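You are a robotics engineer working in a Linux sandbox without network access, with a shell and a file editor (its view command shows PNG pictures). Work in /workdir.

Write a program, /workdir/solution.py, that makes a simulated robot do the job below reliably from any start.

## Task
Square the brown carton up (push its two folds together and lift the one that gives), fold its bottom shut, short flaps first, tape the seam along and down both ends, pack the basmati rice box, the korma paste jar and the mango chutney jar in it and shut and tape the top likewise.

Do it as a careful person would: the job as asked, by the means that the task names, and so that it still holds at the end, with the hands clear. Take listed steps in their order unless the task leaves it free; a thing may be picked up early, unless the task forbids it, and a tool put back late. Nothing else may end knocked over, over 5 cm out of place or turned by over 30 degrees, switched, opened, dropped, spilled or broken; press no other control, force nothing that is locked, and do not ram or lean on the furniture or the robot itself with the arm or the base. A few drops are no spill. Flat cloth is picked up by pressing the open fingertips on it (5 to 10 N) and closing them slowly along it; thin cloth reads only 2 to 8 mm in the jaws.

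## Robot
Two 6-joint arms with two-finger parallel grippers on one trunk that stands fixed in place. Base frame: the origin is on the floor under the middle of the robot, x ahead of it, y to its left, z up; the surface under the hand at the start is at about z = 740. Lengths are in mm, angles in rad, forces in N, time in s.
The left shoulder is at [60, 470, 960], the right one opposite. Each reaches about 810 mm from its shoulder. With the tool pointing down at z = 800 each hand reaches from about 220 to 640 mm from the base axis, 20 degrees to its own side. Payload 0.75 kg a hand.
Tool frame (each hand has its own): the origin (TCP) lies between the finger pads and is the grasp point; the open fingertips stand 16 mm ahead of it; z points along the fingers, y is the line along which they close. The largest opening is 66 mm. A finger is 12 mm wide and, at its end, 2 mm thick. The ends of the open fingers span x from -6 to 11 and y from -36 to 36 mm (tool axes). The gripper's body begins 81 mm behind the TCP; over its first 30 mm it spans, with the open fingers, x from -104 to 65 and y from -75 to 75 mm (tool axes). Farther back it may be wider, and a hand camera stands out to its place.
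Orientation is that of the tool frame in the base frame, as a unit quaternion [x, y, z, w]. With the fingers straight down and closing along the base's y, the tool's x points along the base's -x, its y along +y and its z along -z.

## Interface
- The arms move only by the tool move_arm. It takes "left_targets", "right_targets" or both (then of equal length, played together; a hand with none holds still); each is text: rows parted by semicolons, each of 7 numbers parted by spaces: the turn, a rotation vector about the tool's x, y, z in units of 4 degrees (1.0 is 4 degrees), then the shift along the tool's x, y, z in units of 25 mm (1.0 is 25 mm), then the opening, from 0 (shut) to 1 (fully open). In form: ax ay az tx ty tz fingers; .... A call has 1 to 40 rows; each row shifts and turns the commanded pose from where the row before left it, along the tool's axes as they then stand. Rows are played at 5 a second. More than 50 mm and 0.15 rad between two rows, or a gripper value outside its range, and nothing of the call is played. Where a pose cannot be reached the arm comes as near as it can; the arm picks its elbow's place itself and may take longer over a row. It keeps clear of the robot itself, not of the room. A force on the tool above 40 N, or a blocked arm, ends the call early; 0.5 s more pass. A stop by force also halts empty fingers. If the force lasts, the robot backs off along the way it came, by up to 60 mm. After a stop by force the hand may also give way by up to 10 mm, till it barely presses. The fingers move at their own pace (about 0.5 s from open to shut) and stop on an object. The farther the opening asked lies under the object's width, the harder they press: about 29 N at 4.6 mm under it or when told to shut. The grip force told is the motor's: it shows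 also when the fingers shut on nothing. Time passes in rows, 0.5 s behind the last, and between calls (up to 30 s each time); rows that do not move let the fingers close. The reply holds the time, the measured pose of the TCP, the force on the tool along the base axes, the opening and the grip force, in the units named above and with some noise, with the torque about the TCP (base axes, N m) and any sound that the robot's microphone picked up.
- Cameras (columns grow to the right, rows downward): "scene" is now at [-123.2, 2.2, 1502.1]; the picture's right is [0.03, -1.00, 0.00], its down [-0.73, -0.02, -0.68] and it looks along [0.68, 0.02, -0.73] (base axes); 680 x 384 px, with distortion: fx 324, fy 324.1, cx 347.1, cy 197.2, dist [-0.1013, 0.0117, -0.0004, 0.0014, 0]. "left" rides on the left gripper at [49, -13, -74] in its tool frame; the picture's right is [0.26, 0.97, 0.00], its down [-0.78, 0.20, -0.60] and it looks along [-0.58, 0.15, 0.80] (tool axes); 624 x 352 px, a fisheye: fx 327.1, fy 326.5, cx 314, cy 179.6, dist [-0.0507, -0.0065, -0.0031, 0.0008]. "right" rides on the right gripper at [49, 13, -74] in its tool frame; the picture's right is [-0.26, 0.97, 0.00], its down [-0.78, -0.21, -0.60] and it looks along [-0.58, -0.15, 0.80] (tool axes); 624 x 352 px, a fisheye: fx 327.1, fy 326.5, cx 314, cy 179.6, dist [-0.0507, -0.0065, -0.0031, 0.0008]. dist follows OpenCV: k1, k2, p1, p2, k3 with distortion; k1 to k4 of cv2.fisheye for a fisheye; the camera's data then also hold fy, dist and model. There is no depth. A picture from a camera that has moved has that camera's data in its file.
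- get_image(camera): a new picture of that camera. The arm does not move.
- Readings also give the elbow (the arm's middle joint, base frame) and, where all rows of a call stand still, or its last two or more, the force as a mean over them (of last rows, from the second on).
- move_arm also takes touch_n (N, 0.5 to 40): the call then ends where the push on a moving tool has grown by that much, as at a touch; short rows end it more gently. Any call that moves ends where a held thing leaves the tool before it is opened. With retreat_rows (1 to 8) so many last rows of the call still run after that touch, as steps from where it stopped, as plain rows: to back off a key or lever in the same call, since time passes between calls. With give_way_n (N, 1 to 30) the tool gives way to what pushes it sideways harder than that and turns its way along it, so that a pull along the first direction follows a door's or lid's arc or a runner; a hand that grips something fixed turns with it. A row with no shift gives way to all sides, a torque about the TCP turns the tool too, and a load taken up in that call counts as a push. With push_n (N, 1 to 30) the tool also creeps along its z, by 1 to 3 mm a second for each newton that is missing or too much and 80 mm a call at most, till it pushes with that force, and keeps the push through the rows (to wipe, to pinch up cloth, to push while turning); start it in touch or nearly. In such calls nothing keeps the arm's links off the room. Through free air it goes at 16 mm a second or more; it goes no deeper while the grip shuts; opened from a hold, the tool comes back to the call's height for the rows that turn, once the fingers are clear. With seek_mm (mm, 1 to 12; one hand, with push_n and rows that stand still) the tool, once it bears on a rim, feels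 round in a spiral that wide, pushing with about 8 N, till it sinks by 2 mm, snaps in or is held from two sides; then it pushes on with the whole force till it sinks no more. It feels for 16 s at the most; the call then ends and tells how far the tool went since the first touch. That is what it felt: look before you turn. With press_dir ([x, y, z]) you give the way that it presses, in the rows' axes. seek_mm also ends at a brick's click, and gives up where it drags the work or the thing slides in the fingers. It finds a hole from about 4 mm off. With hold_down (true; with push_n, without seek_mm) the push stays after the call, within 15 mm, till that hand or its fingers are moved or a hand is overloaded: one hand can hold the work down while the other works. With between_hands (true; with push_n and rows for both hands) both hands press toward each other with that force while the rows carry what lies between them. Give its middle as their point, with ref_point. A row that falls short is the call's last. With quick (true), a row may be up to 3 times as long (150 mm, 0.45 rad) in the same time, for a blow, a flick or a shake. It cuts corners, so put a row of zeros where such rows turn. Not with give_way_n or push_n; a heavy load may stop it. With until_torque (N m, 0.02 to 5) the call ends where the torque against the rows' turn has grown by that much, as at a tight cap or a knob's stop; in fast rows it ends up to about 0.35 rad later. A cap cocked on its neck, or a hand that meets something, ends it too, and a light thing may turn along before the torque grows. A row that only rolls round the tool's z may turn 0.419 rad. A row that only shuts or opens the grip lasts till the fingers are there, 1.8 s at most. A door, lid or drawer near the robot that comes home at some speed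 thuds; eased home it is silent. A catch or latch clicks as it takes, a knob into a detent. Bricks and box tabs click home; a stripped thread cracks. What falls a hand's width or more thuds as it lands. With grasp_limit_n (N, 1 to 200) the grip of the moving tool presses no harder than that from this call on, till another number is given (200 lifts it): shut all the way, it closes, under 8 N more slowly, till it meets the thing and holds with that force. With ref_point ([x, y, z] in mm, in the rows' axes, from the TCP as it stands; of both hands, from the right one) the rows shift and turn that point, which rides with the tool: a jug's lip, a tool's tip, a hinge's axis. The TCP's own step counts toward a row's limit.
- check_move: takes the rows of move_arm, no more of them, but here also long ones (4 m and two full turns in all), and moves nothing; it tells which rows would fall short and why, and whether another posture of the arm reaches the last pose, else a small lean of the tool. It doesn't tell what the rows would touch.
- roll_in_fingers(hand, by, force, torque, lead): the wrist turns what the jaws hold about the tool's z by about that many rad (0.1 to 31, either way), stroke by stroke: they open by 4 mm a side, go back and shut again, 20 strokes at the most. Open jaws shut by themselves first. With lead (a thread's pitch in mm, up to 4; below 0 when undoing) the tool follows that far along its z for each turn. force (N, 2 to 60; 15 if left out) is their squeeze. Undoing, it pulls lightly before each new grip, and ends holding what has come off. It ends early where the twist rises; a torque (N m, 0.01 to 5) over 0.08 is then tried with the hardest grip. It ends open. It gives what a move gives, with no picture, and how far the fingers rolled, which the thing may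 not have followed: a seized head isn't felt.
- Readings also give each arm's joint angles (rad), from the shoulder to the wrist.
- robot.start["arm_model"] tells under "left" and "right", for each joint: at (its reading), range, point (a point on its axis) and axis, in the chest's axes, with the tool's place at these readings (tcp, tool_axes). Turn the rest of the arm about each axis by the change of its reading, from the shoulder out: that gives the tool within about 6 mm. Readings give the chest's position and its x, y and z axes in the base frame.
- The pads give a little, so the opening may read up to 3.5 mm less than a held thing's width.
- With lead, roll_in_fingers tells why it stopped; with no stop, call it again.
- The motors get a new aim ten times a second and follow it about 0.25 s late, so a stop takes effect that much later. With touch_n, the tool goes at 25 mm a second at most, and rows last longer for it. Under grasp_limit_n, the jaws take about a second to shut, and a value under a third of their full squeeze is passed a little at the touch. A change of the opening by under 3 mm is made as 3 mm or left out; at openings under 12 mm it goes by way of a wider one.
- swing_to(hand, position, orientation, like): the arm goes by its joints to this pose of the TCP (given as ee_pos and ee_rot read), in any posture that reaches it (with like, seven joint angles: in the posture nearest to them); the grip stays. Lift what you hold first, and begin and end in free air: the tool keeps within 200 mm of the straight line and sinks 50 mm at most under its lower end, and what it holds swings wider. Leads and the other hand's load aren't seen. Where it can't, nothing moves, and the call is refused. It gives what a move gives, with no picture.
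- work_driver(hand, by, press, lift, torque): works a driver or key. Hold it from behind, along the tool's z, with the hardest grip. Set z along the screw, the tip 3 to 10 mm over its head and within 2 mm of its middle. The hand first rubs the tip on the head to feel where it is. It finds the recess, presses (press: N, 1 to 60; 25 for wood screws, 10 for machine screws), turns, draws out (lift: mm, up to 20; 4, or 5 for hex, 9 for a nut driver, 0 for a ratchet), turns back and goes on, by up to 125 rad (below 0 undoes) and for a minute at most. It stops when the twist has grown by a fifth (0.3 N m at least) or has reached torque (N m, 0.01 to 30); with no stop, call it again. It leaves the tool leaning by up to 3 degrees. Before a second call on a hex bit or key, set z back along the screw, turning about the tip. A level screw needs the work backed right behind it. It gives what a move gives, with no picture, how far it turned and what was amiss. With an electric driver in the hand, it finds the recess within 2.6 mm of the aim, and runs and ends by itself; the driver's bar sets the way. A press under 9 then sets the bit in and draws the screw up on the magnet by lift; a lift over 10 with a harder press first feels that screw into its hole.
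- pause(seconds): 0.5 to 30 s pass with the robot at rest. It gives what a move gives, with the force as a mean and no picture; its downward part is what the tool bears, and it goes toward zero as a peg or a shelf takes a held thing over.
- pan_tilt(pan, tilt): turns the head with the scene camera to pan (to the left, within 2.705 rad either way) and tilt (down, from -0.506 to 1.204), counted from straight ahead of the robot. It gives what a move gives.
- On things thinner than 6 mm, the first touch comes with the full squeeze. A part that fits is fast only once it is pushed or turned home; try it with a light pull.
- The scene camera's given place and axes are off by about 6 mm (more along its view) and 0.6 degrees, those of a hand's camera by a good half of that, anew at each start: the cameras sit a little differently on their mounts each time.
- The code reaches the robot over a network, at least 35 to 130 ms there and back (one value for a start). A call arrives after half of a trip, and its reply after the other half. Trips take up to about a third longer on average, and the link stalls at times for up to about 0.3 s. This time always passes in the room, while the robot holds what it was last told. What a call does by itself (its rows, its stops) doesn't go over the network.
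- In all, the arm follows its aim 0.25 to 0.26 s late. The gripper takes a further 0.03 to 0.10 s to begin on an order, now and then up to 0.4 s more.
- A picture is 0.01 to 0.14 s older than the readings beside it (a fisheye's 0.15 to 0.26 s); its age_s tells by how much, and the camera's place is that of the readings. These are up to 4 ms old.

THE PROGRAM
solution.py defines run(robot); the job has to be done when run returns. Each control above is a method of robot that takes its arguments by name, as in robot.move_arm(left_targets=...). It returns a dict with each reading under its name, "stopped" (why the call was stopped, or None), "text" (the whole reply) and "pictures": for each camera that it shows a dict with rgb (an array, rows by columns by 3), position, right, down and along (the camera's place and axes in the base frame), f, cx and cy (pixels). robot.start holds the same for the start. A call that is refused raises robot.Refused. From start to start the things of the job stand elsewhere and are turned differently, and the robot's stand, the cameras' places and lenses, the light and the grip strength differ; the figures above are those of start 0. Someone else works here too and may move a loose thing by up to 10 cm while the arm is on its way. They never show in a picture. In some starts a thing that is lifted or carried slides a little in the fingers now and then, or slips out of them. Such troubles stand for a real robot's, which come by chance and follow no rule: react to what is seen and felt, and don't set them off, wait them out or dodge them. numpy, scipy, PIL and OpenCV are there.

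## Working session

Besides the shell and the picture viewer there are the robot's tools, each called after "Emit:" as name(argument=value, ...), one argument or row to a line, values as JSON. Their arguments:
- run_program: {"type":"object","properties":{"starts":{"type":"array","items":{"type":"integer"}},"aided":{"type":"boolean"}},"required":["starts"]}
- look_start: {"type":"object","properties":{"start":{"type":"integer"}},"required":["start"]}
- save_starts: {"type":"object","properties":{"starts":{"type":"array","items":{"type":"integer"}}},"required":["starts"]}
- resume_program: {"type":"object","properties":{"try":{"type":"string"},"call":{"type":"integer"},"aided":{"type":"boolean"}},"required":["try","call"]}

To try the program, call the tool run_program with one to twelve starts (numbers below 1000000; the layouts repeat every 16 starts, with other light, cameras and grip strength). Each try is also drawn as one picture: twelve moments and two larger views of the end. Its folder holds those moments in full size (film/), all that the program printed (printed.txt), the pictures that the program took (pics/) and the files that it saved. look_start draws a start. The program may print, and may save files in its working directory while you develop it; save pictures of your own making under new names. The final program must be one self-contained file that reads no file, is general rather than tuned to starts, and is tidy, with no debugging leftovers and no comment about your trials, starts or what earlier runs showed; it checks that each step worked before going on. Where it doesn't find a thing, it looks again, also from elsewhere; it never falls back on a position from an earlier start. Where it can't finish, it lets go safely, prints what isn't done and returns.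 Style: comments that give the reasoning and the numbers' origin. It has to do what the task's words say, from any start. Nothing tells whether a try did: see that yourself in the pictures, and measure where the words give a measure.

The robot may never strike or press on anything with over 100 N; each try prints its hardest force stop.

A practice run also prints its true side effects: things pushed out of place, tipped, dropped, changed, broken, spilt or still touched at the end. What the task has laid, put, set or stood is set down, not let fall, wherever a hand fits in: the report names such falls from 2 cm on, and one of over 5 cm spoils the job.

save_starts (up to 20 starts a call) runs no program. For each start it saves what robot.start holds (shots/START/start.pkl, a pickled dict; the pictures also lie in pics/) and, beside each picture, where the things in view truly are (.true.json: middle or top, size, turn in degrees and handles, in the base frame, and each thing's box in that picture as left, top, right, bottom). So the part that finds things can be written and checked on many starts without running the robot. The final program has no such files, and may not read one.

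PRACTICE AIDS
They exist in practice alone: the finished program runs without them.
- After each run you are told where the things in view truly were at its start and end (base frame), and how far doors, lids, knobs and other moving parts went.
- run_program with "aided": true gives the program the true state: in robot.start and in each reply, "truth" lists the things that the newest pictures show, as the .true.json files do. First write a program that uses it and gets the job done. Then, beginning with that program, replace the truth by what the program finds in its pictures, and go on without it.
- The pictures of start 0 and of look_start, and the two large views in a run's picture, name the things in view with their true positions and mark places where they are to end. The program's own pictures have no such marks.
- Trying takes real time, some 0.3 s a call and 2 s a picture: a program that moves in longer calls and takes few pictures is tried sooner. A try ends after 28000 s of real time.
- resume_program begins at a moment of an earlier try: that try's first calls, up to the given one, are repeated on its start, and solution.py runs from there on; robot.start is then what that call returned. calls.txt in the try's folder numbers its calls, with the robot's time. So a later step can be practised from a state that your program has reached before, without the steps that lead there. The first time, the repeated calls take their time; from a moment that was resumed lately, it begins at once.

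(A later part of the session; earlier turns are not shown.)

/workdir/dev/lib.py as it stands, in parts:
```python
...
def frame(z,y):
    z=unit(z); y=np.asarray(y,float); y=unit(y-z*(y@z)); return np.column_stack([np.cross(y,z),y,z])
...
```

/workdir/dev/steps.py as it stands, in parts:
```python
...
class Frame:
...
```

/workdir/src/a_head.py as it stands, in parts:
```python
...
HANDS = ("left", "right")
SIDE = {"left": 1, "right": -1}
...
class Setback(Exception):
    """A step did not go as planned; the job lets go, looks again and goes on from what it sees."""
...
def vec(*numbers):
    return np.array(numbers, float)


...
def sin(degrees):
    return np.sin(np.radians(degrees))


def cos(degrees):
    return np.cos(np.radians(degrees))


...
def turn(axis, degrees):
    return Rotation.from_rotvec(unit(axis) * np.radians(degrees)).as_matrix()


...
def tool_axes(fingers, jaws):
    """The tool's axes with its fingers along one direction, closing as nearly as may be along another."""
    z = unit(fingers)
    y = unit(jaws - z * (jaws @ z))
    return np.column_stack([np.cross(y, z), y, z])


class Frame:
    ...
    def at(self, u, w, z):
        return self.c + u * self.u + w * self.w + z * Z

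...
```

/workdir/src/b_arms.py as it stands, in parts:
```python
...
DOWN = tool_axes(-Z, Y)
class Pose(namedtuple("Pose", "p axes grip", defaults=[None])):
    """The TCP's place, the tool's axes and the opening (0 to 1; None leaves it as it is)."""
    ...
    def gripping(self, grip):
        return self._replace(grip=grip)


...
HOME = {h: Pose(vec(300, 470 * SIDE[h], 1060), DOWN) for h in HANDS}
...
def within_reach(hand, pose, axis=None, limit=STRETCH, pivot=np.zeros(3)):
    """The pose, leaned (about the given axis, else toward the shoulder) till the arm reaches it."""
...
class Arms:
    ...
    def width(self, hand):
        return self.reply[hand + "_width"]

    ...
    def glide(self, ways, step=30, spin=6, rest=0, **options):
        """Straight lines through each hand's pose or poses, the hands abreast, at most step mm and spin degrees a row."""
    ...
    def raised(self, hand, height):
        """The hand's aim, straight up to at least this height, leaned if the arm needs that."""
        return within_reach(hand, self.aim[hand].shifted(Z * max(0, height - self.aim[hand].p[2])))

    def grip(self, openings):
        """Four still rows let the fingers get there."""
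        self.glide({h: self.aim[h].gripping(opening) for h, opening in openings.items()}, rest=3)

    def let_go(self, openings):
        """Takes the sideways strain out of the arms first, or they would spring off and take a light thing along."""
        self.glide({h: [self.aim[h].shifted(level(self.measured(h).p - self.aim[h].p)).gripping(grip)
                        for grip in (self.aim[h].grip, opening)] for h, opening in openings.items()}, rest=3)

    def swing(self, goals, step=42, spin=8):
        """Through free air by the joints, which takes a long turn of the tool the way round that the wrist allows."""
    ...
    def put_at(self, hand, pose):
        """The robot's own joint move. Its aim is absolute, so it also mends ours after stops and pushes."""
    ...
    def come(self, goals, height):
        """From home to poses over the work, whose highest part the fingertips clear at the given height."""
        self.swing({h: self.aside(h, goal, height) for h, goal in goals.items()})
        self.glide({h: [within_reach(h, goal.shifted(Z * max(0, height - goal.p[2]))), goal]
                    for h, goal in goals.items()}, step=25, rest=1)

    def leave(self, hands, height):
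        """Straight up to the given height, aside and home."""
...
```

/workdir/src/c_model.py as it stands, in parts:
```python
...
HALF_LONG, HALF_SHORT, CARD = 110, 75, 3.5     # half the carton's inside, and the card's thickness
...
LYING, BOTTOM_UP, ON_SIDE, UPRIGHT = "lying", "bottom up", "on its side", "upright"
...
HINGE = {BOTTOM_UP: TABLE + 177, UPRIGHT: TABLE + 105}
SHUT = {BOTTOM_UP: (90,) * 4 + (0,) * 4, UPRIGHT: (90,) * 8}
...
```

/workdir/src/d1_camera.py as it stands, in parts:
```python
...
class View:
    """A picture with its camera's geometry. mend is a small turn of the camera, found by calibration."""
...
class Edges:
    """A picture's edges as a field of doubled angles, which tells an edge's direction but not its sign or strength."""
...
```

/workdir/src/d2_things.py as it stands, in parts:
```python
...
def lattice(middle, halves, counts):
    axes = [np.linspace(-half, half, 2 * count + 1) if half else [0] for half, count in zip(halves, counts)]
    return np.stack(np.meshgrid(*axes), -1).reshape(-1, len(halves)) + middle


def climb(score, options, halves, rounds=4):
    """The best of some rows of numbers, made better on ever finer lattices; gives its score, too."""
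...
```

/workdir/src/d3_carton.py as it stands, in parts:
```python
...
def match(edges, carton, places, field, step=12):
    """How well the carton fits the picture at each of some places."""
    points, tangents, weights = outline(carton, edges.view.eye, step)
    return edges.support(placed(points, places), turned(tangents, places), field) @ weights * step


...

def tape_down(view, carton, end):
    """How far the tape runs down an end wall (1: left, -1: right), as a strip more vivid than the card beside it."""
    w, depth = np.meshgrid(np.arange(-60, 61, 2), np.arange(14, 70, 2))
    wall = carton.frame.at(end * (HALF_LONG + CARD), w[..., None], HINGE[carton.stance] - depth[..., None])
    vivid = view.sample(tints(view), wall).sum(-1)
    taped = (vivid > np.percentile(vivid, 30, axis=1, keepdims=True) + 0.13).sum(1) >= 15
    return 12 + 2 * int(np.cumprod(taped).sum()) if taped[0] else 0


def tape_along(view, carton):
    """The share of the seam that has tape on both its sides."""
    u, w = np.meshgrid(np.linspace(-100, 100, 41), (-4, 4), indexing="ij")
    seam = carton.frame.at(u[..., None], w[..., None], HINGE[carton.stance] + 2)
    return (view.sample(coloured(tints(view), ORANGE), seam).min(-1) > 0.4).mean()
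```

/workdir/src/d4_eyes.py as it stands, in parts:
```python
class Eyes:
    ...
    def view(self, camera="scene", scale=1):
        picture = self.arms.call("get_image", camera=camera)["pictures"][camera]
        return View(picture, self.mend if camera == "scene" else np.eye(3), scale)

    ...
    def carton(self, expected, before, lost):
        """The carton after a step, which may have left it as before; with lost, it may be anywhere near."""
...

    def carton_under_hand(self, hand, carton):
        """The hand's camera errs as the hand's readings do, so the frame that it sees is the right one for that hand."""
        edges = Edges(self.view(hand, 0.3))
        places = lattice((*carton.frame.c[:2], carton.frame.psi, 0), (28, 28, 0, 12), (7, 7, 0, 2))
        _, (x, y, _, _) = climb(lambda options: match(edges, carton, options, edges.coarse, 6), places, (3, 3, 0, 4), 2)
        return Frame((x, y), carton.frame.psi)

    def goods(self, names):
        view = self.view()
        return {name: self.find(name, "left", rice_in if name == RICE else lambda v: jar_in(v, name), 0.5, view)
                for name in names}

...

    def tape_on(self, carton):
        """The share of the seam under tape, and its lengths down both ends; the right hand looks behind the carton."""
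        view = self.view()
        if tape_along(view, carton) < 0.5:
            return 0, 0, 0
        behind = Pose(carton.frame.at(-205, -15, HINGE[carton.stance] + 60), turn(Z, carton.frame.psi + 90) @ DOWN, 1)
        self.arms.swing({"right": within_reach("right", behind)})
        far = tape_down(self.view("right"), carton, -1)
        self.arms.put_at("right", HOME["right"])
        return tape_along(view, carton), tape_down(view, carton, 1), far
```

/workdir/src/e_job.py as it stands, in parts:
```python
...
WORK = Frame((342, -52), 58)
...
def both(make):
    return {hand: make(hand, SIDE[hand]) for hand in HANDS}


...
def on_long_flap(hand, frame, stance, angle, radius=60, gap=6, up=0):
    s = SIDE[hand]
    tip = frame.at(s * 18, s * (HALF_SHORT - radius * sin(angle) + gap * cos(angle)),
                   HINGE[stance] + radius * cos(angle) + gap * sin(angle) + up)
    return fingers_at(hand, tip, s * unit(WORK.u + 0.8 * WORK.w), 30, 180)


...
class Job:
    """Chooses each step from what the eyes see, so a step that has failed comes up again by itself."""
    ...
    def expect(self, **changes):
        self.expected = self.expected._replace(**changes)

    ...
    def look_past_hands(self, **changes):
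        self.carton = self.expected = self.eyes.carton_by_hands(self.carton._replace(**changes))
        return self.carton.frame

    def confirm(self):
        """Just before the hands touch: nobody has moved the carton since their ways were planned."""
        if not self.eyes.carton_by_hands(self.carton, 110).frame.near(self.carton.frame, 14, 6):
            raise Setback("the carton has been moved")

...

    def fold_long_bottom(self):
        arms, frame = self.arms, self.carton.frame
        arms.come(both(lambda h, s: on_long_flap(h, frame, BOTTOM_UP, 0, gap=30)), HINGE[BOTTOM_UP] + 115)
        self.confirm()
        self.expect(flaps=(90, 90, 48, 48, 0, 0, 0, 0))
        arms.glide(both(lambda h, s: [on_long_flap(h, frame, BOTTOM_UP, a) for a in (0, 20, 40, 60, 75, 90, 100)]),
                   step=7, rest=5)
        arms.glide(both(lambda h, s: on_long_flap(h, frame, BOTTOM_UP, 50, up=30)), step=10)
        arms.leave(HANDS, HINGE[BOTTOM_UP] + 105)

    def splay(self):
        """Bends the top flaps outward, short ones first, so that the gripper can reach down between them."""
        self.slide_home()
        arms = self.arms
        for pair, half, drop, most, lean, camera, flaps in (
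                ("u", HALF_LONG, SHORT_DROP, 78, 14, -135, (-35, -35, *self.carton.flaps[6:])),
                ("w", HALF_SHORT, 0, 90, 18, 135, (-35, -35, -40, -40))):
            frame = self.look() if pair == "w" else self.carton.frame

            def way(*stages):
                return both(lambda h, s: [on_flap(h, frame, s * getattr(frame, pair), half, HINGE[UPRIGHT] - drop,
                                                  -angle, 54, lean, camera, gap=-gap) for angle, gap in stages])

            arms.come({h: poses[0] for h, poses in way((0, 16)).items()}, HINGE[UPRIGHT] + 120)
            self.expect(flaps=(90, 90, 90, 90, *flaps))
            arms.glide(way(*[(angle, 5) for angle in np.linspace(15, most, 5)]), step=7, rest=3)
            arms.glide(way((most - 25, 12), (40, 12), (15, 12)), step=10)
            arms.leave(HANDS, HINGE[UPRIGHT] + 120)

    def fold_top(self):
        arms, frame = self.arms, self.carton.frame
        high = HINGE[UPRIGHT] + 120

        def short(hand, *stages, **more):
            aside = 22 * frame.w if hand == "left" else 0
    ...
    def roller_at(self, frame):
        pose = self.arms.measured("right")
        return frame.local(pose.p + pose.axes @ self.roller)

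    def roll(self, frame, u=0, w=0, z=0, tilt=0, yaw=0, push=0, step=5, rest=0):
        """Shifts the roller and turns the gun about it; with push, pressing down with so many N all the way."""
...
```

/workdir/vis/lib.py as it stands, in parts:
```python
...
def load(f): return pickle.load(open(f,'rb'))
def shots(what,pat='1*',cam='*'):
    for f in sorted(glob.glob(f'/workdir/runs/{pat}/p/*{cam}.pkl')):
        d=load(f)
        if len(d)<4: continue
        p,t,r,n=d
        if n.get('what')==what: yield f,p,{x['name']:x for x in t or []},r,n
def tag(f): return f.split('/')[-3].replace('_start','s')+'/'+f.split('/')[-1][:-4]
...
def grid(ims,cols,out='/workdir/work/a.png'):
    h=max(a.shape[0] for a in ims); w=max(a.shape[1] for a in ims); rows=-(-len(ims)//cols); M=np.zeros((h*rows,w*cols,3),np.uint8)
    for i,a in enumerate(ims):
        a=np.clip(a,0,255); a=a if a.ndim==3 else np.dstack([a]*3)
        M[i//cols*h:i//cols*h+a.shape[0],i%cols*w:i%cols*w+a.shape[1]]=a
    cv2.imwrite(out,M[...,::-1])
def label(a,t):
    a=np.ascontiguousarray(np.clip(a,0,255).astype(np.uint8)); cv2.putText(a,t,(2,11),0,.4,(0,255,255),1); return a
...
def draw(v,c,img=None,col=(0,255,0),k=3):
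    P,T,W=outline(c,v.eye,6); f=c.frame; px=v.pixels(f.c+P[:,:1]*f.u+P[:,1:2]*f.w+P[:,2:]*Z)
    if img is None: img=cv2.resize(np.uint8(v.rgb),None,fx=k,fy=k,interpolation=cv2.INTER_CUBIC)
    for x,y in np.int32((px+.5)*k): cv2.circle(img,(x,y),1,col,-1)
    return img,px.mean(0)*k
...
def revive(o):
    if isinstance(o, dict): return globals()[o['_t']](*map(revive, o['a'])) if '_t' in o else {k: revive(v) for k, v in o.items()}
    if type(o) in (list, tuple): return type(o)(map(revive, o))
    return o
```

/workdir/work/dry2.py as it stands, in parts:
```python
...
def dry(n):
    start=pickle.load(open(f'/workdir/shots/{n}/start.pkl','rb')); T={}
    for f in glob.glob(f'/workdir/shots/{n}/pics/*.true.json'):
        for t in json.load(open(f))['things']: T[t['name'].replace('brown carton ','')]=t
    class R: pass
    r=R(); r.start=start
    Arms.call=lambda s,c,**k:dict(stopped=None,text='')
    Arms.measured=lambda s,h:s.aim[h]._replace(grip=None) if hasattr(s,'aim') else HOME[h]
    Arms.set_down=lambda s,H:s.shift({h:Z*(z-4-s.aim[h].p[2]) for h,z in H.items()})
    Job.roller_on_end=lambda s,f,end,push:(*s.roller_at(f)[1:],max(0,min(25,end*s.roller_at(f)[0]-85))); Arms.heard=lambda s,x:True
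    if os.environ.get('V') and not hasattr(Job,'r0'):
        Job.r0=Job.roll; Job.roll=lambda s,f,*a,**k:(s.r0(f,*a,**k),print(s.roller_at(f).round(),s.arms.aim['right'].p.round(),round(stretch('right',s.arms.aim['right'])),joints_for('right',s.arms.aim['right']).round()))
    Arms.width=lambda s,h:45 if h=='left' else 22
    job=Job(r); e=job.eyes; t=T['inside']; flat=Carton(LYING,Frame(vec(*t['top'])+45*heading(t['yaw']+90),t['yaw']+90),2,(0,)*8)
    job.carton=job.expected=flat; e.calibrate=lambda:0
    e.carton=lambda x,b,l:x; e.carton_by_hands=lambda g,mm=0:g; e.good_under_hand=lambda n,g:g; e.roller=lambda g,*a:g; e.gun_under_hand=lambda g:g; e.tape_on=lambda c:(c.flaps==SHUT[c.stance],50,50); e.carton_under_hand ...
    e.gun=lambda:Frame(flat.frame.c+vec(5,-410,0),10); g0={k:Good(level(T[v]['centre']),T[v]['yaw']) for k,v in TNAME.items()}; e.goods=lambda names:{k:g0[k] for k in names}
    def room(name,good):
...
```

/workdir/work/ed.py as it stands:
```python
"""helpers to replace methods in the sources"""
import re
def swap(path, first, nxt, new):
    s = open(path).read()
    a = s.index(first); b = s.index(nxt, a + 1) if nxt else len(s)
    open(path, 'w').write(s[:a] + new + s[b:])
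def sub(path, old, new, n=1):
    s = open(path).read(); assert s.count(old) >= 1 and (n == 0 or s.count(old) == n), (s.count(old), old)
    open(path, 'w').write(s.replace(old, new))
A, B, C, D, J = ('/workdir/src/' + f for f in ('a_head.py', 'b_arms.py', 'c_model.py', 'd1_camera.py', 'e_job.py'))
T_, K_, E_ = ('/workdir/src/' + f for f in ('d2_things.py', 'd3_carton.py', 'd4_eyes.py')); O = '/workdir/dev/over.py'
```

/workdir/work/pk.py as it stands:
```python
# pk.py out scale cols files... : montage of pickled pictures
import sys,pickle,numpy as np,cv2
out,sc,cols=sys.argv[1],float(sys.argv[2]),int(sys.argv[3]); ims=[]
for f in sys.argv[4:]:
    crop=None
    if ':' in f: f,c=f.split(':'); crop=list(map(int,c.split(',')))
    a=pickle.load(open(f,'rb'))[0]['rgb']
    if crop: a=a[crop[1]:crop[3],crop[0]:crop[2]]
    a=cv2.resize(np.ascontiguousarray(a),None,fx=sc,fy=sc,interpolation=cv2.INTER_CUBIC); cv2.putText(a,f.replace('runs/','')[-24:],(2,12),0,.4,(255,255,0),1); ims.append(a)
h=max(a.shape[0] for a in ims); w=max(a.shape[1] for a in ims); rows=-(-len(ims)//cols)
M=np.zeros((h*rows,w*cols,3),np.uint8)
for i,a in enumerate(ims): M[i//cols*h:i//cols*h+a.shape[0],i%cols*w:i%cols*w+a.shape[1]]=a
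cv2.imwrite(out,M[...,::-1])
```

Emit:
resume_program(
  try="111_start33",
  call=506,
  aided=true,
)

```text
start 33: the program ran to its end; ended at 1262 s after 132 calls; force stops 0; side effects: kit carton back top is still touched; kit carton front top is still touched; picture: runs/122_start33/film.png
truly, at the start (base frame, mm): brown carton middle [393.0, -140.0, 742.0], turned -100.0 degrees; basmati rice box middle [548.0, 122.0, 773.0], turned -7.0 degrees; brown carton inside top [349.0, -133.0, 818.0], turned -100.0 degrees; korma paste jar middle [419.0, 52.0, 773.0], turned 98.0 degrees; mango chutney jar middle [389.0, 157.0, 773.0], turned 29.0 degrees; lid middle [389.0, 157.0, 802.0], turned 29.0 degrees; lid middle [419.0, 52.0, 802.0], turned 98.0 degrees; brown carton left bottom flap middle [315.0, -92.0, 748.0], turned to 0.0 degrees (shut 90.0, open 0.0); brown carton front bottom flap middle [305.0, -126.0, 742.0], turned to 0.0 degrees (shut 90.0, open 0.0); brown carton left wall middle [399.0, -106.0, 748.0], turned to 2.0 degrees (shut 90.0, open 0.0); brown carton back bottom flap middle [280.0, -273.0, 751.0], turned to 0.0 degrees (shut 90.0, open 0.0); brown carton left top flap middle [482.0, -120.0, 748.0], turned to 0.0 degrees (shut 90.0, open 0.0); brown carton back wall middle [368.0, -288.0, 751.0], turned to 178.0 degrees (shut 90.0, open 0.0); brown carton front top flap middle [480.0, -155.0, 742.0], turned to 0.0 degrees (shut 90.0, open 0.0); gold star middle [395.0, 345.0, 777.0], turned -90.0 degrees; brown carton back top flap middle [455.0, -303.0, 751.0], turned to 0.0 degrees (shut 90.0, open 0.0)
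truly, at the end (base frame, mm): brown carton middle [377.0, 12.0, 792.0], turned -31.0 degrees; brown carton left top flap middle [275.0, -17.0, 839.0], turned to 90.0 degrees (shut 90.0, open 0.0); brown carton left wall middle [242.0, 2.0, 792.0], turned to 89.8 degrees (shut 90.0, open 0.0); brown carton back top flap middle [319.0, -88.0, 843.0], turned to 90.3 degrees (shut 90.0, open 0.0); brown carton front top flap middle [358.0, -21.0, 843.0], turned to 90.3 degrees (shut 90.0, open 0.0); red tape gun middle [437.0, -523.0, 769.0], turned 25.0 degrees; brown carton back wall middle [299.0, -121.0, 792.0], turned to 90.2 degrees (shut 90.0, open 0.0); brown carton back bottom flap middle [319.0, -88.0, 742.0], turned to 90.0 degrees (shut 90.0, open 0.0); brown carton right top flap middle [402.0, -92.0, 839.0], turned to 90.0 degrees (shut 90.0, open 0.0); brown carton right wall middle [434.0, -112.0, 792.0], turned to 89.8 degrees (shut 90.0, open 0.0); carton leaflet middle [653.0, -167.0, 873.0], turned -89.0 degrees; wooden bead middle [330.0, 406.0, 752.0], turned 90.0 degrees
truly, parts that move: brown carton left bottom flap turns from 90 (shut) to 0 (open) degrees: 0 at the start, 0 to 0 on the way, 0 at the end; brown carton front bottom flap turns from 90 (shut) to 0 (open) degrees: 0 at the start, 0 to 90 on the way, 90 at the end; brown carton left wall turns from 90 (shut) to 0 (open) degrees: 2 at the start, 2 to 89.8 on the way, 89.8 at the end; brown carton back bottom flap turns from 90 (shut) to 0 (open) degrees: 0 at the start, 0 to 90 on the way, 90 at the end; brown carton left top flap turns from 90 (shut) to 0 (open) degrees: 0 at the start, 0 to 90 on the way, 90 at the end; brown carton back wall turns from 90 (shut) to 0 (open)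 degrees: 178 at the start, 90.2 to 178 on the way, 90.2 at the end; brown carton front top flap turns from 90 (shut) to 0 (open) degrees: 0 at the start, 0 to 90.3 on the way, 90.3 at the end; brown carton back top flap turns from 90 (shut) to 0 (open) degrees: 0 at the start, 0 to 90.3 on the way, 90.3 at the end
```

```bash
cd /workdir && ./tl
```

```text
 [509] tape_on 0.0s: (0, 0, 0)
== 22 tape @506 t=1042 real 7
 [524] carton_under_hand 0.1s: [-18.7 13.6]
 [531] gun_under_hand 0.3s: [448.9 -493.9] 12 err [10.9 11.1] 1
 [536] e[-3 -4 -13] F[-13 -1 -6] w21.9 | est [-173 -70 9] true [-175 -64 8]
 [538] e[-4 -2 -15] F[-14 -3 -4] w21.9 | est [-171 -10 -19] true [-174 -4 -21]
 [540] roller 0.0s: [179.8 40.1 19.5] at [-171. -2.2 823.8] true [-174.2 -4.1 826.1]
 [541] e[-1 -1 -11] F[1 0 0] w21.9 | est [-150 1 -34] true [-153 0 -31]
 >>[543] heard: rip, snap, rip
 [543] e[11 -22 -25] F[18 0 -7] w22.1 | est [-125 -8 -50] true [-132 -12 -54] RIP RIP
 [545] e[13 -24 -24] F[19 -1 -8] w22.5 | est [-120 -8 -50] true [-133 -12 -58]
 >>[547] heard: snap, rip
 [547] e[8 -23 -30] F[8 -2 -12] w23.2 | est [-115 -9 -28] true [-133 -15 -42] RIP
 [549] e[12 -24 -30] F[7 -2 -12] w23.2 | est [-115 -6 -5] true [-132 -12 -18] RIP RIP
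 [551] e[4 -7 -24] F[11 2 -5] w23.1 | est [-106 3 18] true [-122 -3 10] RIP
 [553] e[-1 -2 -27] F[10 6 -6] w21.9 | est [-91 1 19] true [-95 -4 19]
 [555] e[1 -2 -26] F[11 5 4] w21.9 | est [-91 9 13] true [-91 5 15] RIP
 [557] roller 0.0s: [180.2 41. 16.9] at [-90.1 6.3 860. ] true [-91.3 4.6 862.1]
 [558] e[2 -3 8] F[10 5 5] w21.9 | est [-49 1 13] true [-48 -1 15] RIP
 [560] e[3 -2 8] F[8 6 4] w21.9 | est [13 0 13] true [14 -3 14] RIP RIP
 [569] roller 0.0s: [179.3 37.9 16.9] at [10.7 0.2 860. ] true [16.5 -0.6 862.7]
 [570] e[2 -1 8] F[7 6 4] w21.9 | est [58 0 13] true [64 -3 16] RIP RIP
 [572] e[-5 0 3] F[3 5 -1] w21.9 | est [107 -6 8] true [113 -8 10] RIP
 [574] e[-4 -2 -8] F[0 1 -11] w21.9 | est [101 -14 15] true [109 -16 17]
 [576] e[-2 -5 5] F[1 -11 -8] w21.9 | est [112 -10 27] true [115 -19 15]
 [578] e[-1 -3 5] F[4 -12 -3] w21.9 | est [123 -6 26] true [116 -13 14]
 [580] e[0 -3 6] F[6 -14 -2] w21.9 | est [139 0 -2] true [132 -7 -14]
 [582] roller 0.0s: [181.1 38. 7.1] at [137.5 -9.8 844.5] true [132. -7.3 833.1]
 [583] e[-4 -5 6] F[2 -10 -2] w21.9 | est [138 -3 -5] true [133 -2 -17]
 [585] e[-22 0 -7] F[-9 18 -9] w22.9 | est [122 -3 -19] true [127 -1 -43] RIP
 [587] e[-21 0 10] F[-5 4 0] w22.9 | est [122 1 -25] true [127 1 -50] RIP
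 >>[589] heard: snap, rip
 [589] e[-22 2 18] F[-5 4 4] w23.2 | est [121 4 -42] true [125 1 -68] RIP
 [591] e[-23 4 23] F[-6 6 7] w23.3 | est [121 6 -42] true [124 0 -67]
 [593] e[8 -4 9] F[7 -12 0] w22.9 | est [123 2 -42] true [124 -7 -64]
 >>[595] heard: snap
 [595] e[-2 1 -6] F[0 0 -6] w22.9 | est [255 0 8] true [238 1 -1]
 [599] e[0 3 -11] F[3 8 -1] w21.8 | est [60 -153 69] true [63 -148 60]
== 23 tidy_gun @613 t=1222 real 269
 [621] tape_on 0.1s: (np.float64(1.0), 68, 14)
== 24 tape @615 t=1232 real 276
 [626] carton_under_hand 0.1s: [-4.8 12.1]
 [633] gun_under_hand 0.3s: [461.3 -484.4] 13 err [12.3 11.6] 2
 >>[637] stopped in row 8 (right hand): the held thing left the tool; the commanded pose is now the measured one
!! END [637] GiveUp('patience') :: count:1996
```

```bash
cd /workdir && grep -E "\[(61[3-7]|62[2-3]|63[0-7]|53[0-5])\]" runs/122_start33/log.txt | cut -c1-170; R=runs/122_start33/p; python3 work/pk.py work/a.png 1.1 3 $R/620r.pkl $R/633r.pkl $R/618s.pkl:100,0,680,384 && echo ok
```

```text
  [530] r [ 390 -536  828] e[ 0 -1  0] F[2 0 4] w59.1 | (336,-53) 59 t0 lw=90
   [531] gun_under_hand 0.3s: [ 448.9 -493.9] 12 err [10.9 11.1] 1
  [532] r [ 387 -527  813] e[-1 -2  0] F[ 2 -1  4] w59.1 | (336,-53) 59 t0 lw=90
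  [533] r [ 400 -519  766] e[-4  2 -2] F[-5  2  4] w59.1 | (336,-53) 59 t0 lw=90
  [534] r [ 400 -520  765] e[-3  1 -3] F[-8  0  5] w21.9 | (336,-53) 59 t0 lw=90
  [535] r [ 399 -520  952] e[ -5   1 -16] F[  3  -1 -12] w21.9 | est [-451 -286   86] true [-455 -285   89]
  [613] r [ 299 -470 1052] e[-102   50  135] F[ 1  0 -4] w52.8 | 
   [614] carton 0.5s: upright [331.2 -51.8] psi 60.5 sh 90 flaps [90 90 90 90 90 90 60 88] | err [ 6.3 -1.7] 0.6 true  sh 90 [90 90 90 90 90 90 90 90] tilt 1
   [615] gun 0.1s: [ 447.2 -498.4] 12 err [-1.8 -2.4] 2
   [616] carton 0.2s: upright [331.9 -51.8] psi 59.8 sh 90 flaps [90 90 90 90 90 90 60 88] | err [ 5.7 -1.4] -0.1 true  sh 90 [90 90 90 90 90 90 90 90] tilt 1
   [617] goods 0.0s: 
   [622] gun 0.1s: [ 447.9 -498.4] 12 err [-1.1 -2.4] 2
  [623] l [219  94 947] e[-1  4  0] F[0 3 3] w66.0 | (337,-54) 60 t0 lw=90
   [630] carton_by_hands 0.1s: upright [333.8 -53.6] psi 60.4 sh 90 flaps [90 90 90 90 90 90 90 90] | err [ 4.3 -1.3] 1.0 true  sh 90 [90 90 90 90 90 90 90 90] tilt 0
  [631] r [ 402 -526  966] e[ 0  0 -2] F[2 0 3] w59.8 | (338,-55) 59 t0 lw=90
  [632] r [ 403 -528  828] e[ 0 -2  0] F[ 2 -1  3] w59.8 | (338,-55) 59 t0 lw=90
   [633] gun_under_hand 0.3s: [ 461.3 -484.4] 13 err [12.3 11.6] 2
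  [634] r [ 399 -517  813] e[-1 -2  0] F[ 0 -1  2] w59.8 | (338,-55) 59 t0 lw=90
  [635] r [ 412 -510  765] e[-4  2 -3] F[-5  0  4] w59.8 | (338,-55) 59 t0 lw=90
  [636] r [ 412 -510  765] e[-4  2 -3] F[-4  1  7] w21.9 | (338,-55) 59 t0 lw=90
    >>[637] stopped in row 8 (right hand): the held thing left the tool; the commanded pose is now the measured one
  [637] r [ 411 -510  852] e[  -5    2 -116] F[0 0 3] w0.0 | est [-455 -266  -11] true [-452 -272  -79]
!! END [637] GiveUp('patience') :: count:1996
ok
```

View /workdir/work/a.png

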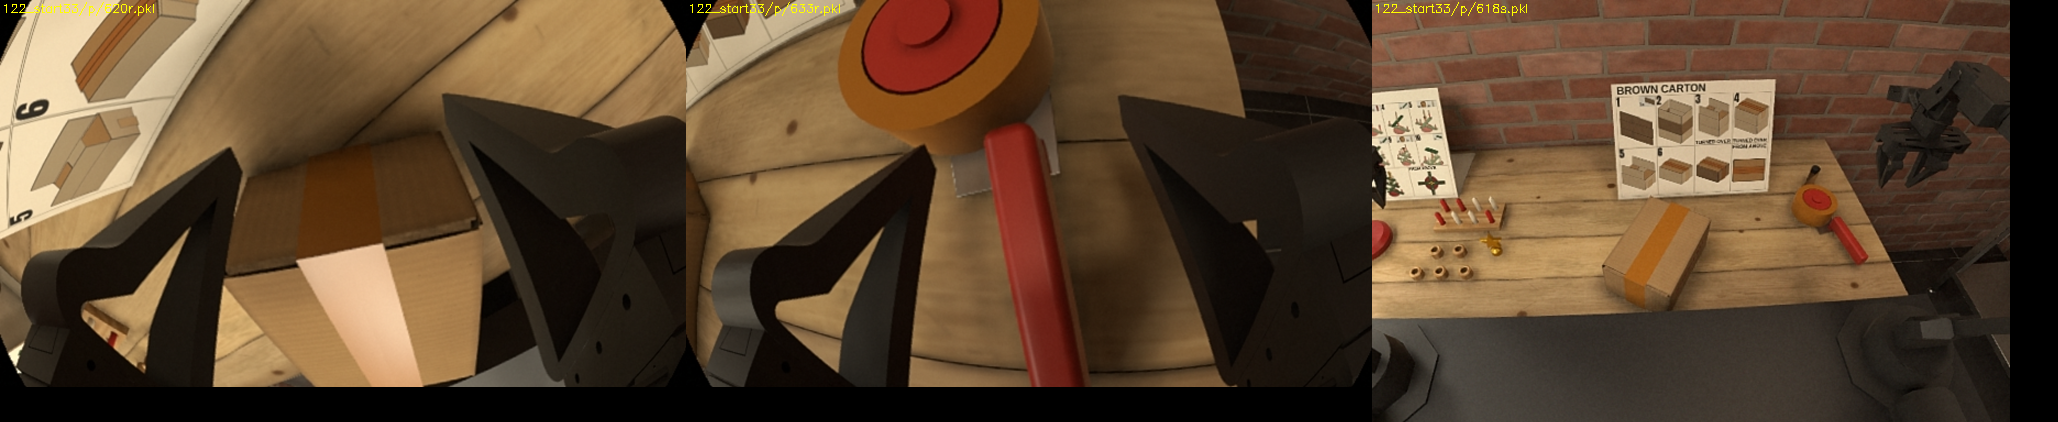

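```bash
cd /workdir && python3 - <<'E'
exec(open('/workdir/work/ed.py').read())
swap(E_,'    def carton_under_hand(','    def goods(','''    def carton_under_hand(self, hand, carton):
        """The hand's camera errs as the hand's readings do, so the frame that it sees is the right one for that hand."""
        return Frame(carton.frame.c + offset_in(self.view(hand, 0.3), carton), carton.frame.psi)

''')
sub(K_,'''def tape_down(''','''def offset_in(view, carton):
    """How far from its known place a hand's camera sees the carton."""
    edges, known = Edges(view), (*carton.frame.c[:2], carton.frame.psi, 0)
    _, place = climb(lambda places: match(edges, carton, places, edges.coarse, 6),
                     lattice(known, (28, 28, 0, 12), (7, 7, 0, 2)), (3, 3, 2, 4), 2)
    return (place - known)[[0, 1, 3]]


def tape_down(''')
E
cat > vis/far.py <<'E'
exec(open('/workdir/vis/lib.py').read())
ims=[]
for f in shots('tape_on',sys.argv[1] if len(sys.argv)>1 else '1[12]*','r'):
    f=f if isinstance(f,str) else f[0]
    p,t,r,n=load(f); c=revive(n['args'][0]); c=c._replace(flaps=SHUT[c.stance])
    v=View(p,scale=0.3); old=tape_down(View(p),c,-1); o=offset_in(v,c); v.eye=v.eye-o
    img=draw(v,c,k=2)[0]
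    ims.append(label(img,f'{tag(f)} {old}>{tape_down(v,c,-1)} {o.round()}'))
grid(ims[-20:],5); print(len(ims))
E
python3 vis/far.py
```

```text
11
```

View /workdir/work/a.png

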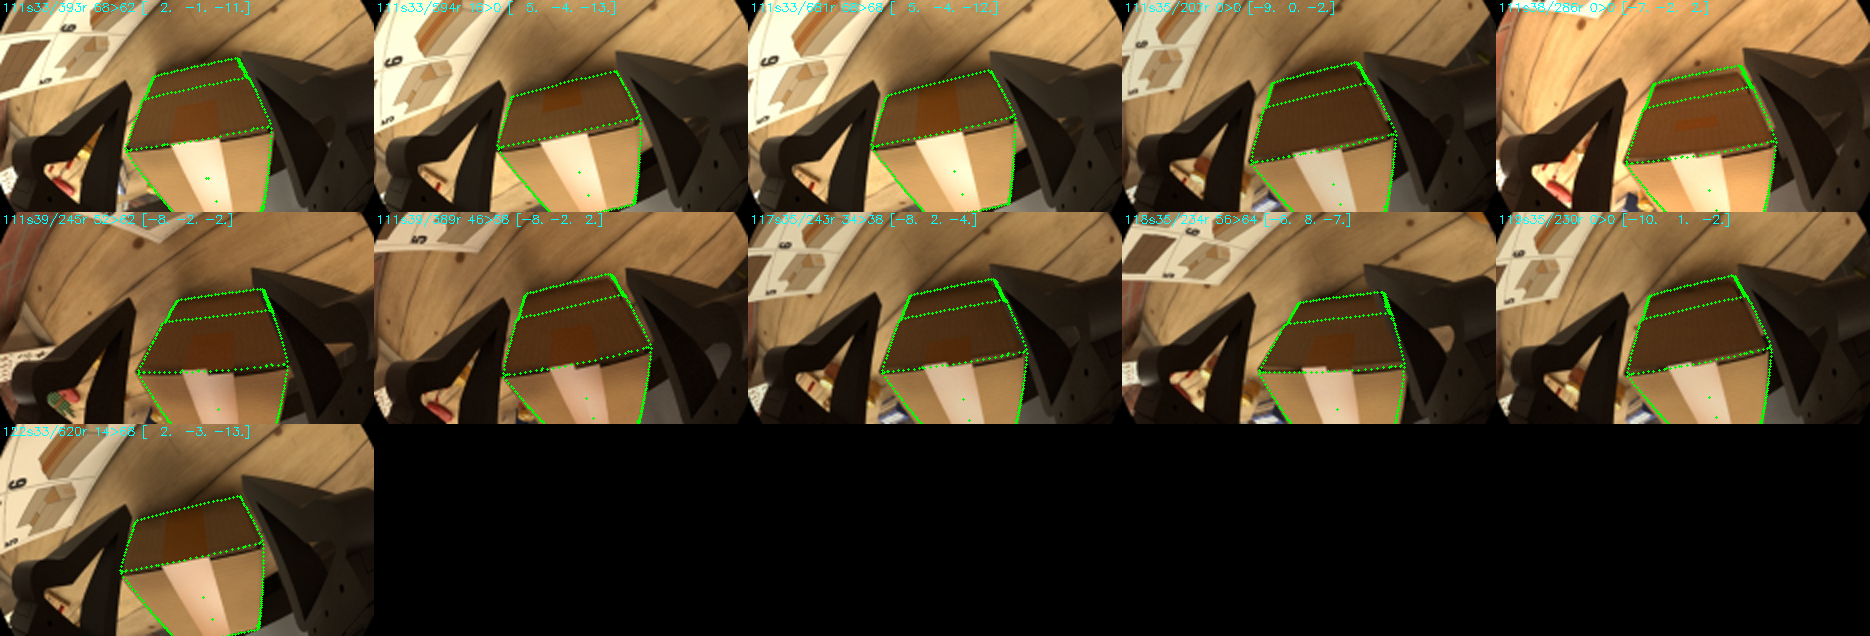

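```bash
cd /workdir && python3 - <<'E'
exec(open('/workdir/work/ed.py').read())
s=open(E_).read(); i=s.index('    def tape_on(')
s=s[:i]+'''    def tape_on(self, carton):
        """The share of the seam under tape, and its lengths down both ends; the right hand looks behind the carton."""
        view = self.view()
        if tape_along(view, carton) < 0.5:
            return 0, 0, 0
        pose = Pose(carton.frame.at(-205, -15, HINGE[carton.stance] + 60), turn(Z, carton.frame.psi + 90) @ DOWN, 1)
        self.arms.swing({"right": within_reach("right", pose)})
        behind = self.view("right", 0.3)
        behind.eye -= offset_in(behind, carton._replace(flaps=SHUT[carton.stance]))
        self.arms.put_at("right", HOME["right"])
        return tape_along(view, carton), tape_down(view, carton, 1), tape_down(behind, carton, -1)
'''
open(E_,'w').write(s)
sub('/workdir/work/dry2.py',"Arms.heard=lambda s,x:True","Arms.heard=lambda s,x:True; Job.tape_along_top=lambda s,f,top,*st:[s.roll(f,*(vec(u,0,top+13)-s.roller_at(f))) for u in st]")
E
python3 work/dry2.py 0 3; cat sl; ./st 111 | grep -E "start3[46]|fold|!!" | cut -c1-150 | head -40
```

```text
0 make_ro make_ro make_ro fetch make_ro fetch open_up stand_u fold_sh fold_lo tape tidy_gu note_ta tip_ove set_upr splay pack pack pack fold_to tape tidy_gu note_ta
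3 make_ro make_ro fetch open_up stand_u fold_sh fold_lo tape tidy_gu note_ta tip_ove set_upr splay pack pack pack fold_to tape tidy_gu note_ta
#!/bin/bash
# sl start step [laststep] [run]: log of these steps
n=${4:-$(ls /workdir/runs | sort | tail -1 | cut -c1-3)}
awk -v a=$2 -v b=${3:-$2} '/^== [0-9]/{f=($2>=a&&$2<=b)} f' /workdir/runs/${n}_start$1/log.txt | grep -v '^  File\|^Trace\|^ *$\|^    [a-z]' | sed 's/\[ \+/[/g; s/  \+/ /g; s/ lw=90//; s/ t0//; s/ w0.0//g' | cut -c1-${W:-165}
!! [224] stopped in row 5 (right hand): the force on the tool passed its limit at 40 N (the readings are from after the stop); the commanded pose is n
!! [242] stopped in row 5 (right hand): the force on the tool passed its limit at 40 N (the readings are from after the stop); the commanded pose is n
!! [261] stopped in row 5 (right hand): the force on the tool passed its limit at 40 N (the readings are from after the stop); the commanded pose is n
!! END [274] GiveUp('patience') :: count:1920
!! [293] stopped in row 4 (right hand): the held thing left the tool; the commanded pose is now the measured one :: play:267 < swing:310 < put_gun_bac
!! [312] stopped in row 5 (right hand): the force on the tool passed its limit at 40 N (the readings are from after the stop); the commanded pose is n
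!! [595] the tape covers 100% of the seam and [68, 16] mm of the ends :: tape:1710
## 111_start34 1:room 2:room 3:fetch 4:fetch 5:room 6:fetch 7:fetch 8:open_up 9:stand_up 10:short_b 11:long_b 12:long_b 13:long_b 14:long_b 15:long_b 
!! [207] the left arm cannot follow its way to [290. -87. 926.] :: play:249 < glide:281 < fold_long_bottom:1536
!! [216] the left arm cannot follow its way to [290. -85. 926.] :: play:249 < glide:281 < fold_long_bottom:1536
!! [225] the left arm cannot follow its way to [291. -84. 926.] :: play:249 < glide:281 < fold_long_bottom:1536
!! END [234] GiveUp('patience') :: count:1920
!! [208] the tape covers 100% of the seam and [0, 0] mm of the ends :: tape:1710
!! [248] stopped in row 14 (right hand): the arm was blocked; the commanded pose is now the measured one :: play:267 < glide:281 < roll:1630 < along:1
!! [301] stopped in row 18 (right hand): the arm was blocked; the commanded pose is now the measured one :: play:267 < glide:281 < roll:1630 < along:1
!! END [364] GiveUp('patience') :: count:1920
## 111_start36 1:room 2:room 3:fetch 4:open_up 5:stand_up 6:short_b 7:long_b 8:long_b 9:long_b 10:long_b 11:long_b 
!! [149] the left arm cannot follow its way to [289. -84. 926.] :: play:249 < glide:281 < fold_long_bottom:1536
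!! [158] the left arm cannot follow its way to [289. -84. 926.] :: play:249 < glide:281 < fold_long_bottom:1536
!! [167] the left arm cannot follow its way to [289. -84. 926.] :: play:249 < glide:281 < fold_long_bottom:1536
!! END [176] GiveUp('patience') :: count:1920
!! [55] the rice box is not under the hand :: good_under_hand:963 < pick:1172 < make_room:1241
!! [66] the left arm cannot follow its way to [645. 194. 805.] :: play:249 < glide:281 < pick:1177 < make_room:1241
!! [77] the rice box is not under the hand :: good_under_hand:963 < pick:1172 < make_room:1241
!! END [89] GiveUp('patience') :: count:1920
!! [156] the right arm cannot follow its way to [ 600. -168. 1089.] :: play:249 < glide:281 < roll:1630 < place_roller:1640 < tape:1666
!! [192] the right arm cannot follow its way to [ 602. -174. 1089.] :: play:249 < glide:281 < roll:1630 < place_roller:1640 < tape:1666
!! [287] the tape covers 95% of the seam and [0, 0] mm of the ends :: tape:1710
!! END [325] GiveUp('patience') :: count:1920
!! [59] stopped in row 5 (left hand): the force on the tool passed its limit at 48 N (the readings are from after the stop); the commanded pose is now
!! [246] the tape covers 100% of the seam and [0, 52] mm of the ends :: tape:1710
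!! [295] stopped in row 16 (right hand): the arm was blocked; the commanded pose is now the measured one :: play:267 < glide:281 < roll:1630 < along:1
!! END [390] GiveUp('patience') :: count:1920
```

```bash
cd /workdir && W=190 ./sl 36 6 7 111 | tail -26; W=190 ./sl 34 11 11 111 | head -6; grep -h -A1 -E "^== [0-9]+ fold_long" runs/1[01]*/log.txt | grep -o "t[0-9] .*" | sort | uniq -c | sort -rn | head -30 | tr '\n' ';'; echo; grep -E "\[(21[89]|22[0-4])\]" runs/111_start32/log.txt | cut -c1-150
```

```text
 [126] l [245 1 961] e[0 0 -6] F[0 -2 5] w39.4 | (337,-53) 59 rbf=58
 [127] l [245 2 1026] e[0 1 -10] F[-6 15 -6] w39.4 | (337,-53) 59 rbf=58
 [128] l [167 134 1028] e[0 -2 -9] F[1 -9 3] | (337,-53) 59 rbf=58
 [129] l [197 31 988] e[-3 0 -4] F[-1 -1 5] | (337,-53) 59 rbf=58
 [130] l [271 -18 959] e[-16 -3 -9] F[-7 9 3] | (342,-60) 61 lbf=56 lw=86 rbf=60
 [131] l [284 -26 922] e[-6 -3 -2] F[-2 -2 7] | r [385 -79 906] e[-6 4 -15] F[11 13 2] | (342,-60) 61 lbf=104 lw=88 rbf=106
 [132] l [272 5 886] e[33 2 3] F[19 -23 11] | r [400 -81 875] e[-41 34 -8] F[-19 -1 2] | (338,-45) 59 t1 btf=5 ftf=-2 lbf=150 rbf=147
 [133] l [282 -15 930] e[1 2 -26] F[2 -3 -5] | r [398 -90 932] e[-1 -2 -24] F[3 4 -5] | (335,-52) 60 lbf=94 lw=89 rbf=83
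 [134] l [238 81 1023] e[3 -2 -14] F[4 -12 3] | r [328 -169 1026] e[1 1 -12] F[8 7 2] | (335,-52) 60 lbf=86 lw=89 rbf=83
 [135] l [302 470 1057] e[67 387 20] F[9 0 3] | 
 [136] r [303 -469 1056] e[-24 -298 19] F[7 0 2] | 
-- @136
 carton score 816.36
 [137] carton 1.0s: bottom up [335.8 -52. ] psi 59.5 sh 90 flaps [88 84 0 0 0 0 0 0] | err [-0.8 0. ] -0.3 true sh 89 [86 83 -1 -2 -1 0 1 1] tilt 0
== 7 fold_long_bottom @136 t=237 real 403
 [138] l [302 148 1024] e[-3 5 -8] F[-5 6 -3] | r [234 -248 1030] e[0 -2 -2] F[0 -1 4] | (335,-52) 60 lbf=86 lw=89 rbf=83
 [139] l [371 57 988] e[0 2 -3] F[1 -2 4] | r [300 -162 989] e[-1 -2 -1] F[1 0 4] | (335,-52) 60 lbf=86 lw=89 rbf=83
 [140] carton_by_hands 0.4s: bottom up [335.1 -52. ] psi 59.5 sh 90 flaps [88 84 0 0 0 0 0 0] | err [-0.2 -0.4] -0.2 true sh 89 [86 83 -1 -2 -1 0 1 1] tilt 0
 [141] l [326 -22 930] e[1 0 4] F[0 1 11] | r [347 -83 923] e[0 -2 -3] F[1 1 4] | (309,-112) 77 btf=-2 fbf=32 ftf=3 lw=87 rbf=87
 [142] l [330 -6 980] e[-4 1 -24] F[0 -1 -5] | r [335 -97 986] e[-2 0 -19] F[1 1 -5] | (310,-110) 77 fbf=31 lw=87 rbf=87
 [143] l [279 86 1011] e[-1 -2 -11] F[5 -10 2] | r [273 -184 1014] e[1 1 -8] F[6 6 0] | (310,-110) 77 fbf=31 lw=87 rbf=87
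 [144] l [302 468 1056] e[22 380 34] F[7 0 0] | 
 [145] r [302 -468 1056] e[30 -283 34] F[6 0 3] | 
-- @145
 carton score 527.89
 [146] carton 0.8s: bottom up [306. -110.6] psi 76.4 sh 90 flaps [88 84 36 0 0 0 0 0] | err [4.2 -1.7] -0.7 true sh 87 [88 87 31 0 -1 0 1 0] tilt 0
== 11 fold_long_bottom @194 t=340 real 559
 [196] l [298 148 1024] e[-2 3 -8] F[-4 5 -2] | r [236 -249 1031] e[1 -2 -1] F[2 -1 4] | (340,-52) 61 lbf=86 lw=91 rbf=82
 [197] l [367 59 987] e[2 3 -4] F[1 -1 3] | r [305 -163 987] e[1 -2 -4] F[2 0 4] | (340,-52) 61 lbf=86 lw=91 rbf=82
 [198] carton_by_hands 0.4s: bottom up [334.1 -52.2] psi 62.0 sh 90 flaps [84 84 0 0 0 0 0 0] | err [5.1 -3.1] 0.8 true sh 91 [86 82 -2 -2 -1 0 1 1] tilt 0
 [199] l [324 -21 922] e[1 2 -4] F[2 0 4] | r [347 -84 923] e[1 -3 -3] F[2 1 4] | (318,-111) 81 fbf=33 lw=87 rbf=87
 [200] l [328 -6 980] e[-3 1 -24] F[1 -3 -6] | r [335 -98 985] e[-2 -1 -19] F[1 1 -6] | (318,-111) 81 fbf=33 lw=87 rbf=87
      4 t0 fbf=33 lw=87 rbf=87;      4 t0 fbf=31 lw=87 rbf=87;      2 t0 lw=87 rbf=92;      2 t0 lbf=86 lw=89 rbf=83;      1 t0 lw=87 rbf=94;      1 t0 lbf=94 lw=87 rbf=96;      1 t0 lbf=94 lw=87 rbf=95;      1 t0 lbf=88 lw=89 rbf=86;      1 t0 lbf=86 lw=91 rbf=82;      1 t0 lbf=86 lw=90 rbf=87;      1 t0 lbf=86 lw=90 rbf=82;      1 t0 lbf=86 lw=89 rbf=85;      1 t0 lbf=85 lw=90 rbf=84;      1 t0 lbf=84 lw=89 rbf=84;      1 t0 lbf=65 lw=87 rbf=93;      1 t0 fbf=-3 lw=87 rbf=92;
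  [218] l [273   0 936] e[ 0 -3 10] F[-1 -1 15] w44.8 | (341,-43) 56 t0 ftf=2 lw=89
   [219] carton_by_hands 0.1s: bottom up [340.1 -41.5] psi 57.5 sh 90 flaps [90 90 90 90  0  0  0  0] | err [1.2 0.7] 1.4 true  sh 89 [90 90 89 90 -1 
  [220] r [ 389 -538  966] e[-2  1 -2] F[ 3 -1  2] w59.7 | (341,-43) 56 t0 ftf=2 lw=89
  [221] r [ 389 -540  825] e[-2 -1 -3] F[0 0 5] w59.7 | (341,-43) 56 t0 ftf=2 lw=89
   [222] gun_under_hand 0.0s: [ 480.5 -521.9] 2 err [42.5  1.1] 1
  [223] r [ 430 -540  810] e[-4  0 -2] F[-8  2  6] w59.7 | (341,-43) 56 t0 ftf=2 lw=89
    >>[224] stopped in row 5 (right hand): the force on the tool passed its limit at 40 N (the readings are from after the stop); the commanded pose i
  [224] r [ 445 -543  807] e[11 -3 39] F[ 4  0 -6] w59.7 | (341,-44) 56 t0 ftf=3 lw=89
!! [224] stopped in row 5 (right hand): the force on the tool passed its limit at 40 N (the readings are from after the stop); the commanded pose is n
```

```bash
cd /workdir && python3 - <<'E'
exec(open('/workdir/work/ed.py').read())
swap(J,'    def fold_long_bottom(','    def splay(','''    def fold_long_bottom(self):
        """Folded together, the long flaps wedge the short ones between them. So they go one after the other,
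        and the second one's hand pinches it meanwhile and keeps the light carton on the table."""
        arms, high = self.arms, HINGE[BOTTOM_UP] + 120
        angles = dict(zip(("right", "left"), self.carton.flaps[2:4]))
        first, second = ("right", "left") if angles["right"] > angles["left"] + 15 else HANDS

        def pinch(frame, up=0):
            s, angle = SIDE[second], angles[second]
            p = frame.at(25 * s, s * (HALF_SHORT - 62 * sin(angle)), HINGE[BOTTOM_UP] + 62 * cos(angle) + up)
            return within_reach(second, Pose(p, tool_axes(-Z, -s * frame.w)), frame.w)

        def fold(hand, frame):
            arms.come({hand: on_long_flap(hand, frame, BOTTOM_UP, 0, gap=30)}, high)
            arms.glide({hand: [on_long_flap(hand, frame, BOTTOM_UP, a, 56) for a in (0, 20, 40, 60, 75, 90, 106)]},
                       step=7, rest=3)

        arms.come({second: pinch(self.carton.frame, 50).gripping(0.9)}, high)
        self.confirm()
        arms.glide({second: pinch(self.carton.frame)}, step=10, rest=1)
        arms.grip({second: 0})
        if arms.width(second) < 1.5:
            raise Setback("the long flap is not in the jaws")
        arms.glide({second: [pinch(WORK), pinch(WORK, -7)]}, step=8, spin=3, rest=1)
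        frame = self.look_past_hands(frame=WORK)
        self.expect(flaps=(90, 90, 48, 48, 0, 0, 0, 0))
        fold(first, frame)
        arms.let_go({second: 0.6})
        arms.glide({second: arms.raised(second, high)}, step=14)
        fold(second, frame)
        arms.glide(both(lambda h, s: on_long_flap(h, frame, BOTTOM_UP, 50, up=30)), step=10)
        arms.leave(HANDS, HINGE[BOTTOM_UP] + 105)

''')
E
python3 work/dry2.py 0; ./bld from=111_start36@136,111_start34@194 last=30 stop=tip_over patience=1
```

```text
0 make_ro make_ro make_ro fetch make_ro fetch open_up stand_u fold_sh fold_lo tape tidy_gu note_ta tip_ove set_upr splay pack pack pack fold_to tape tidy_gu note_ta
```

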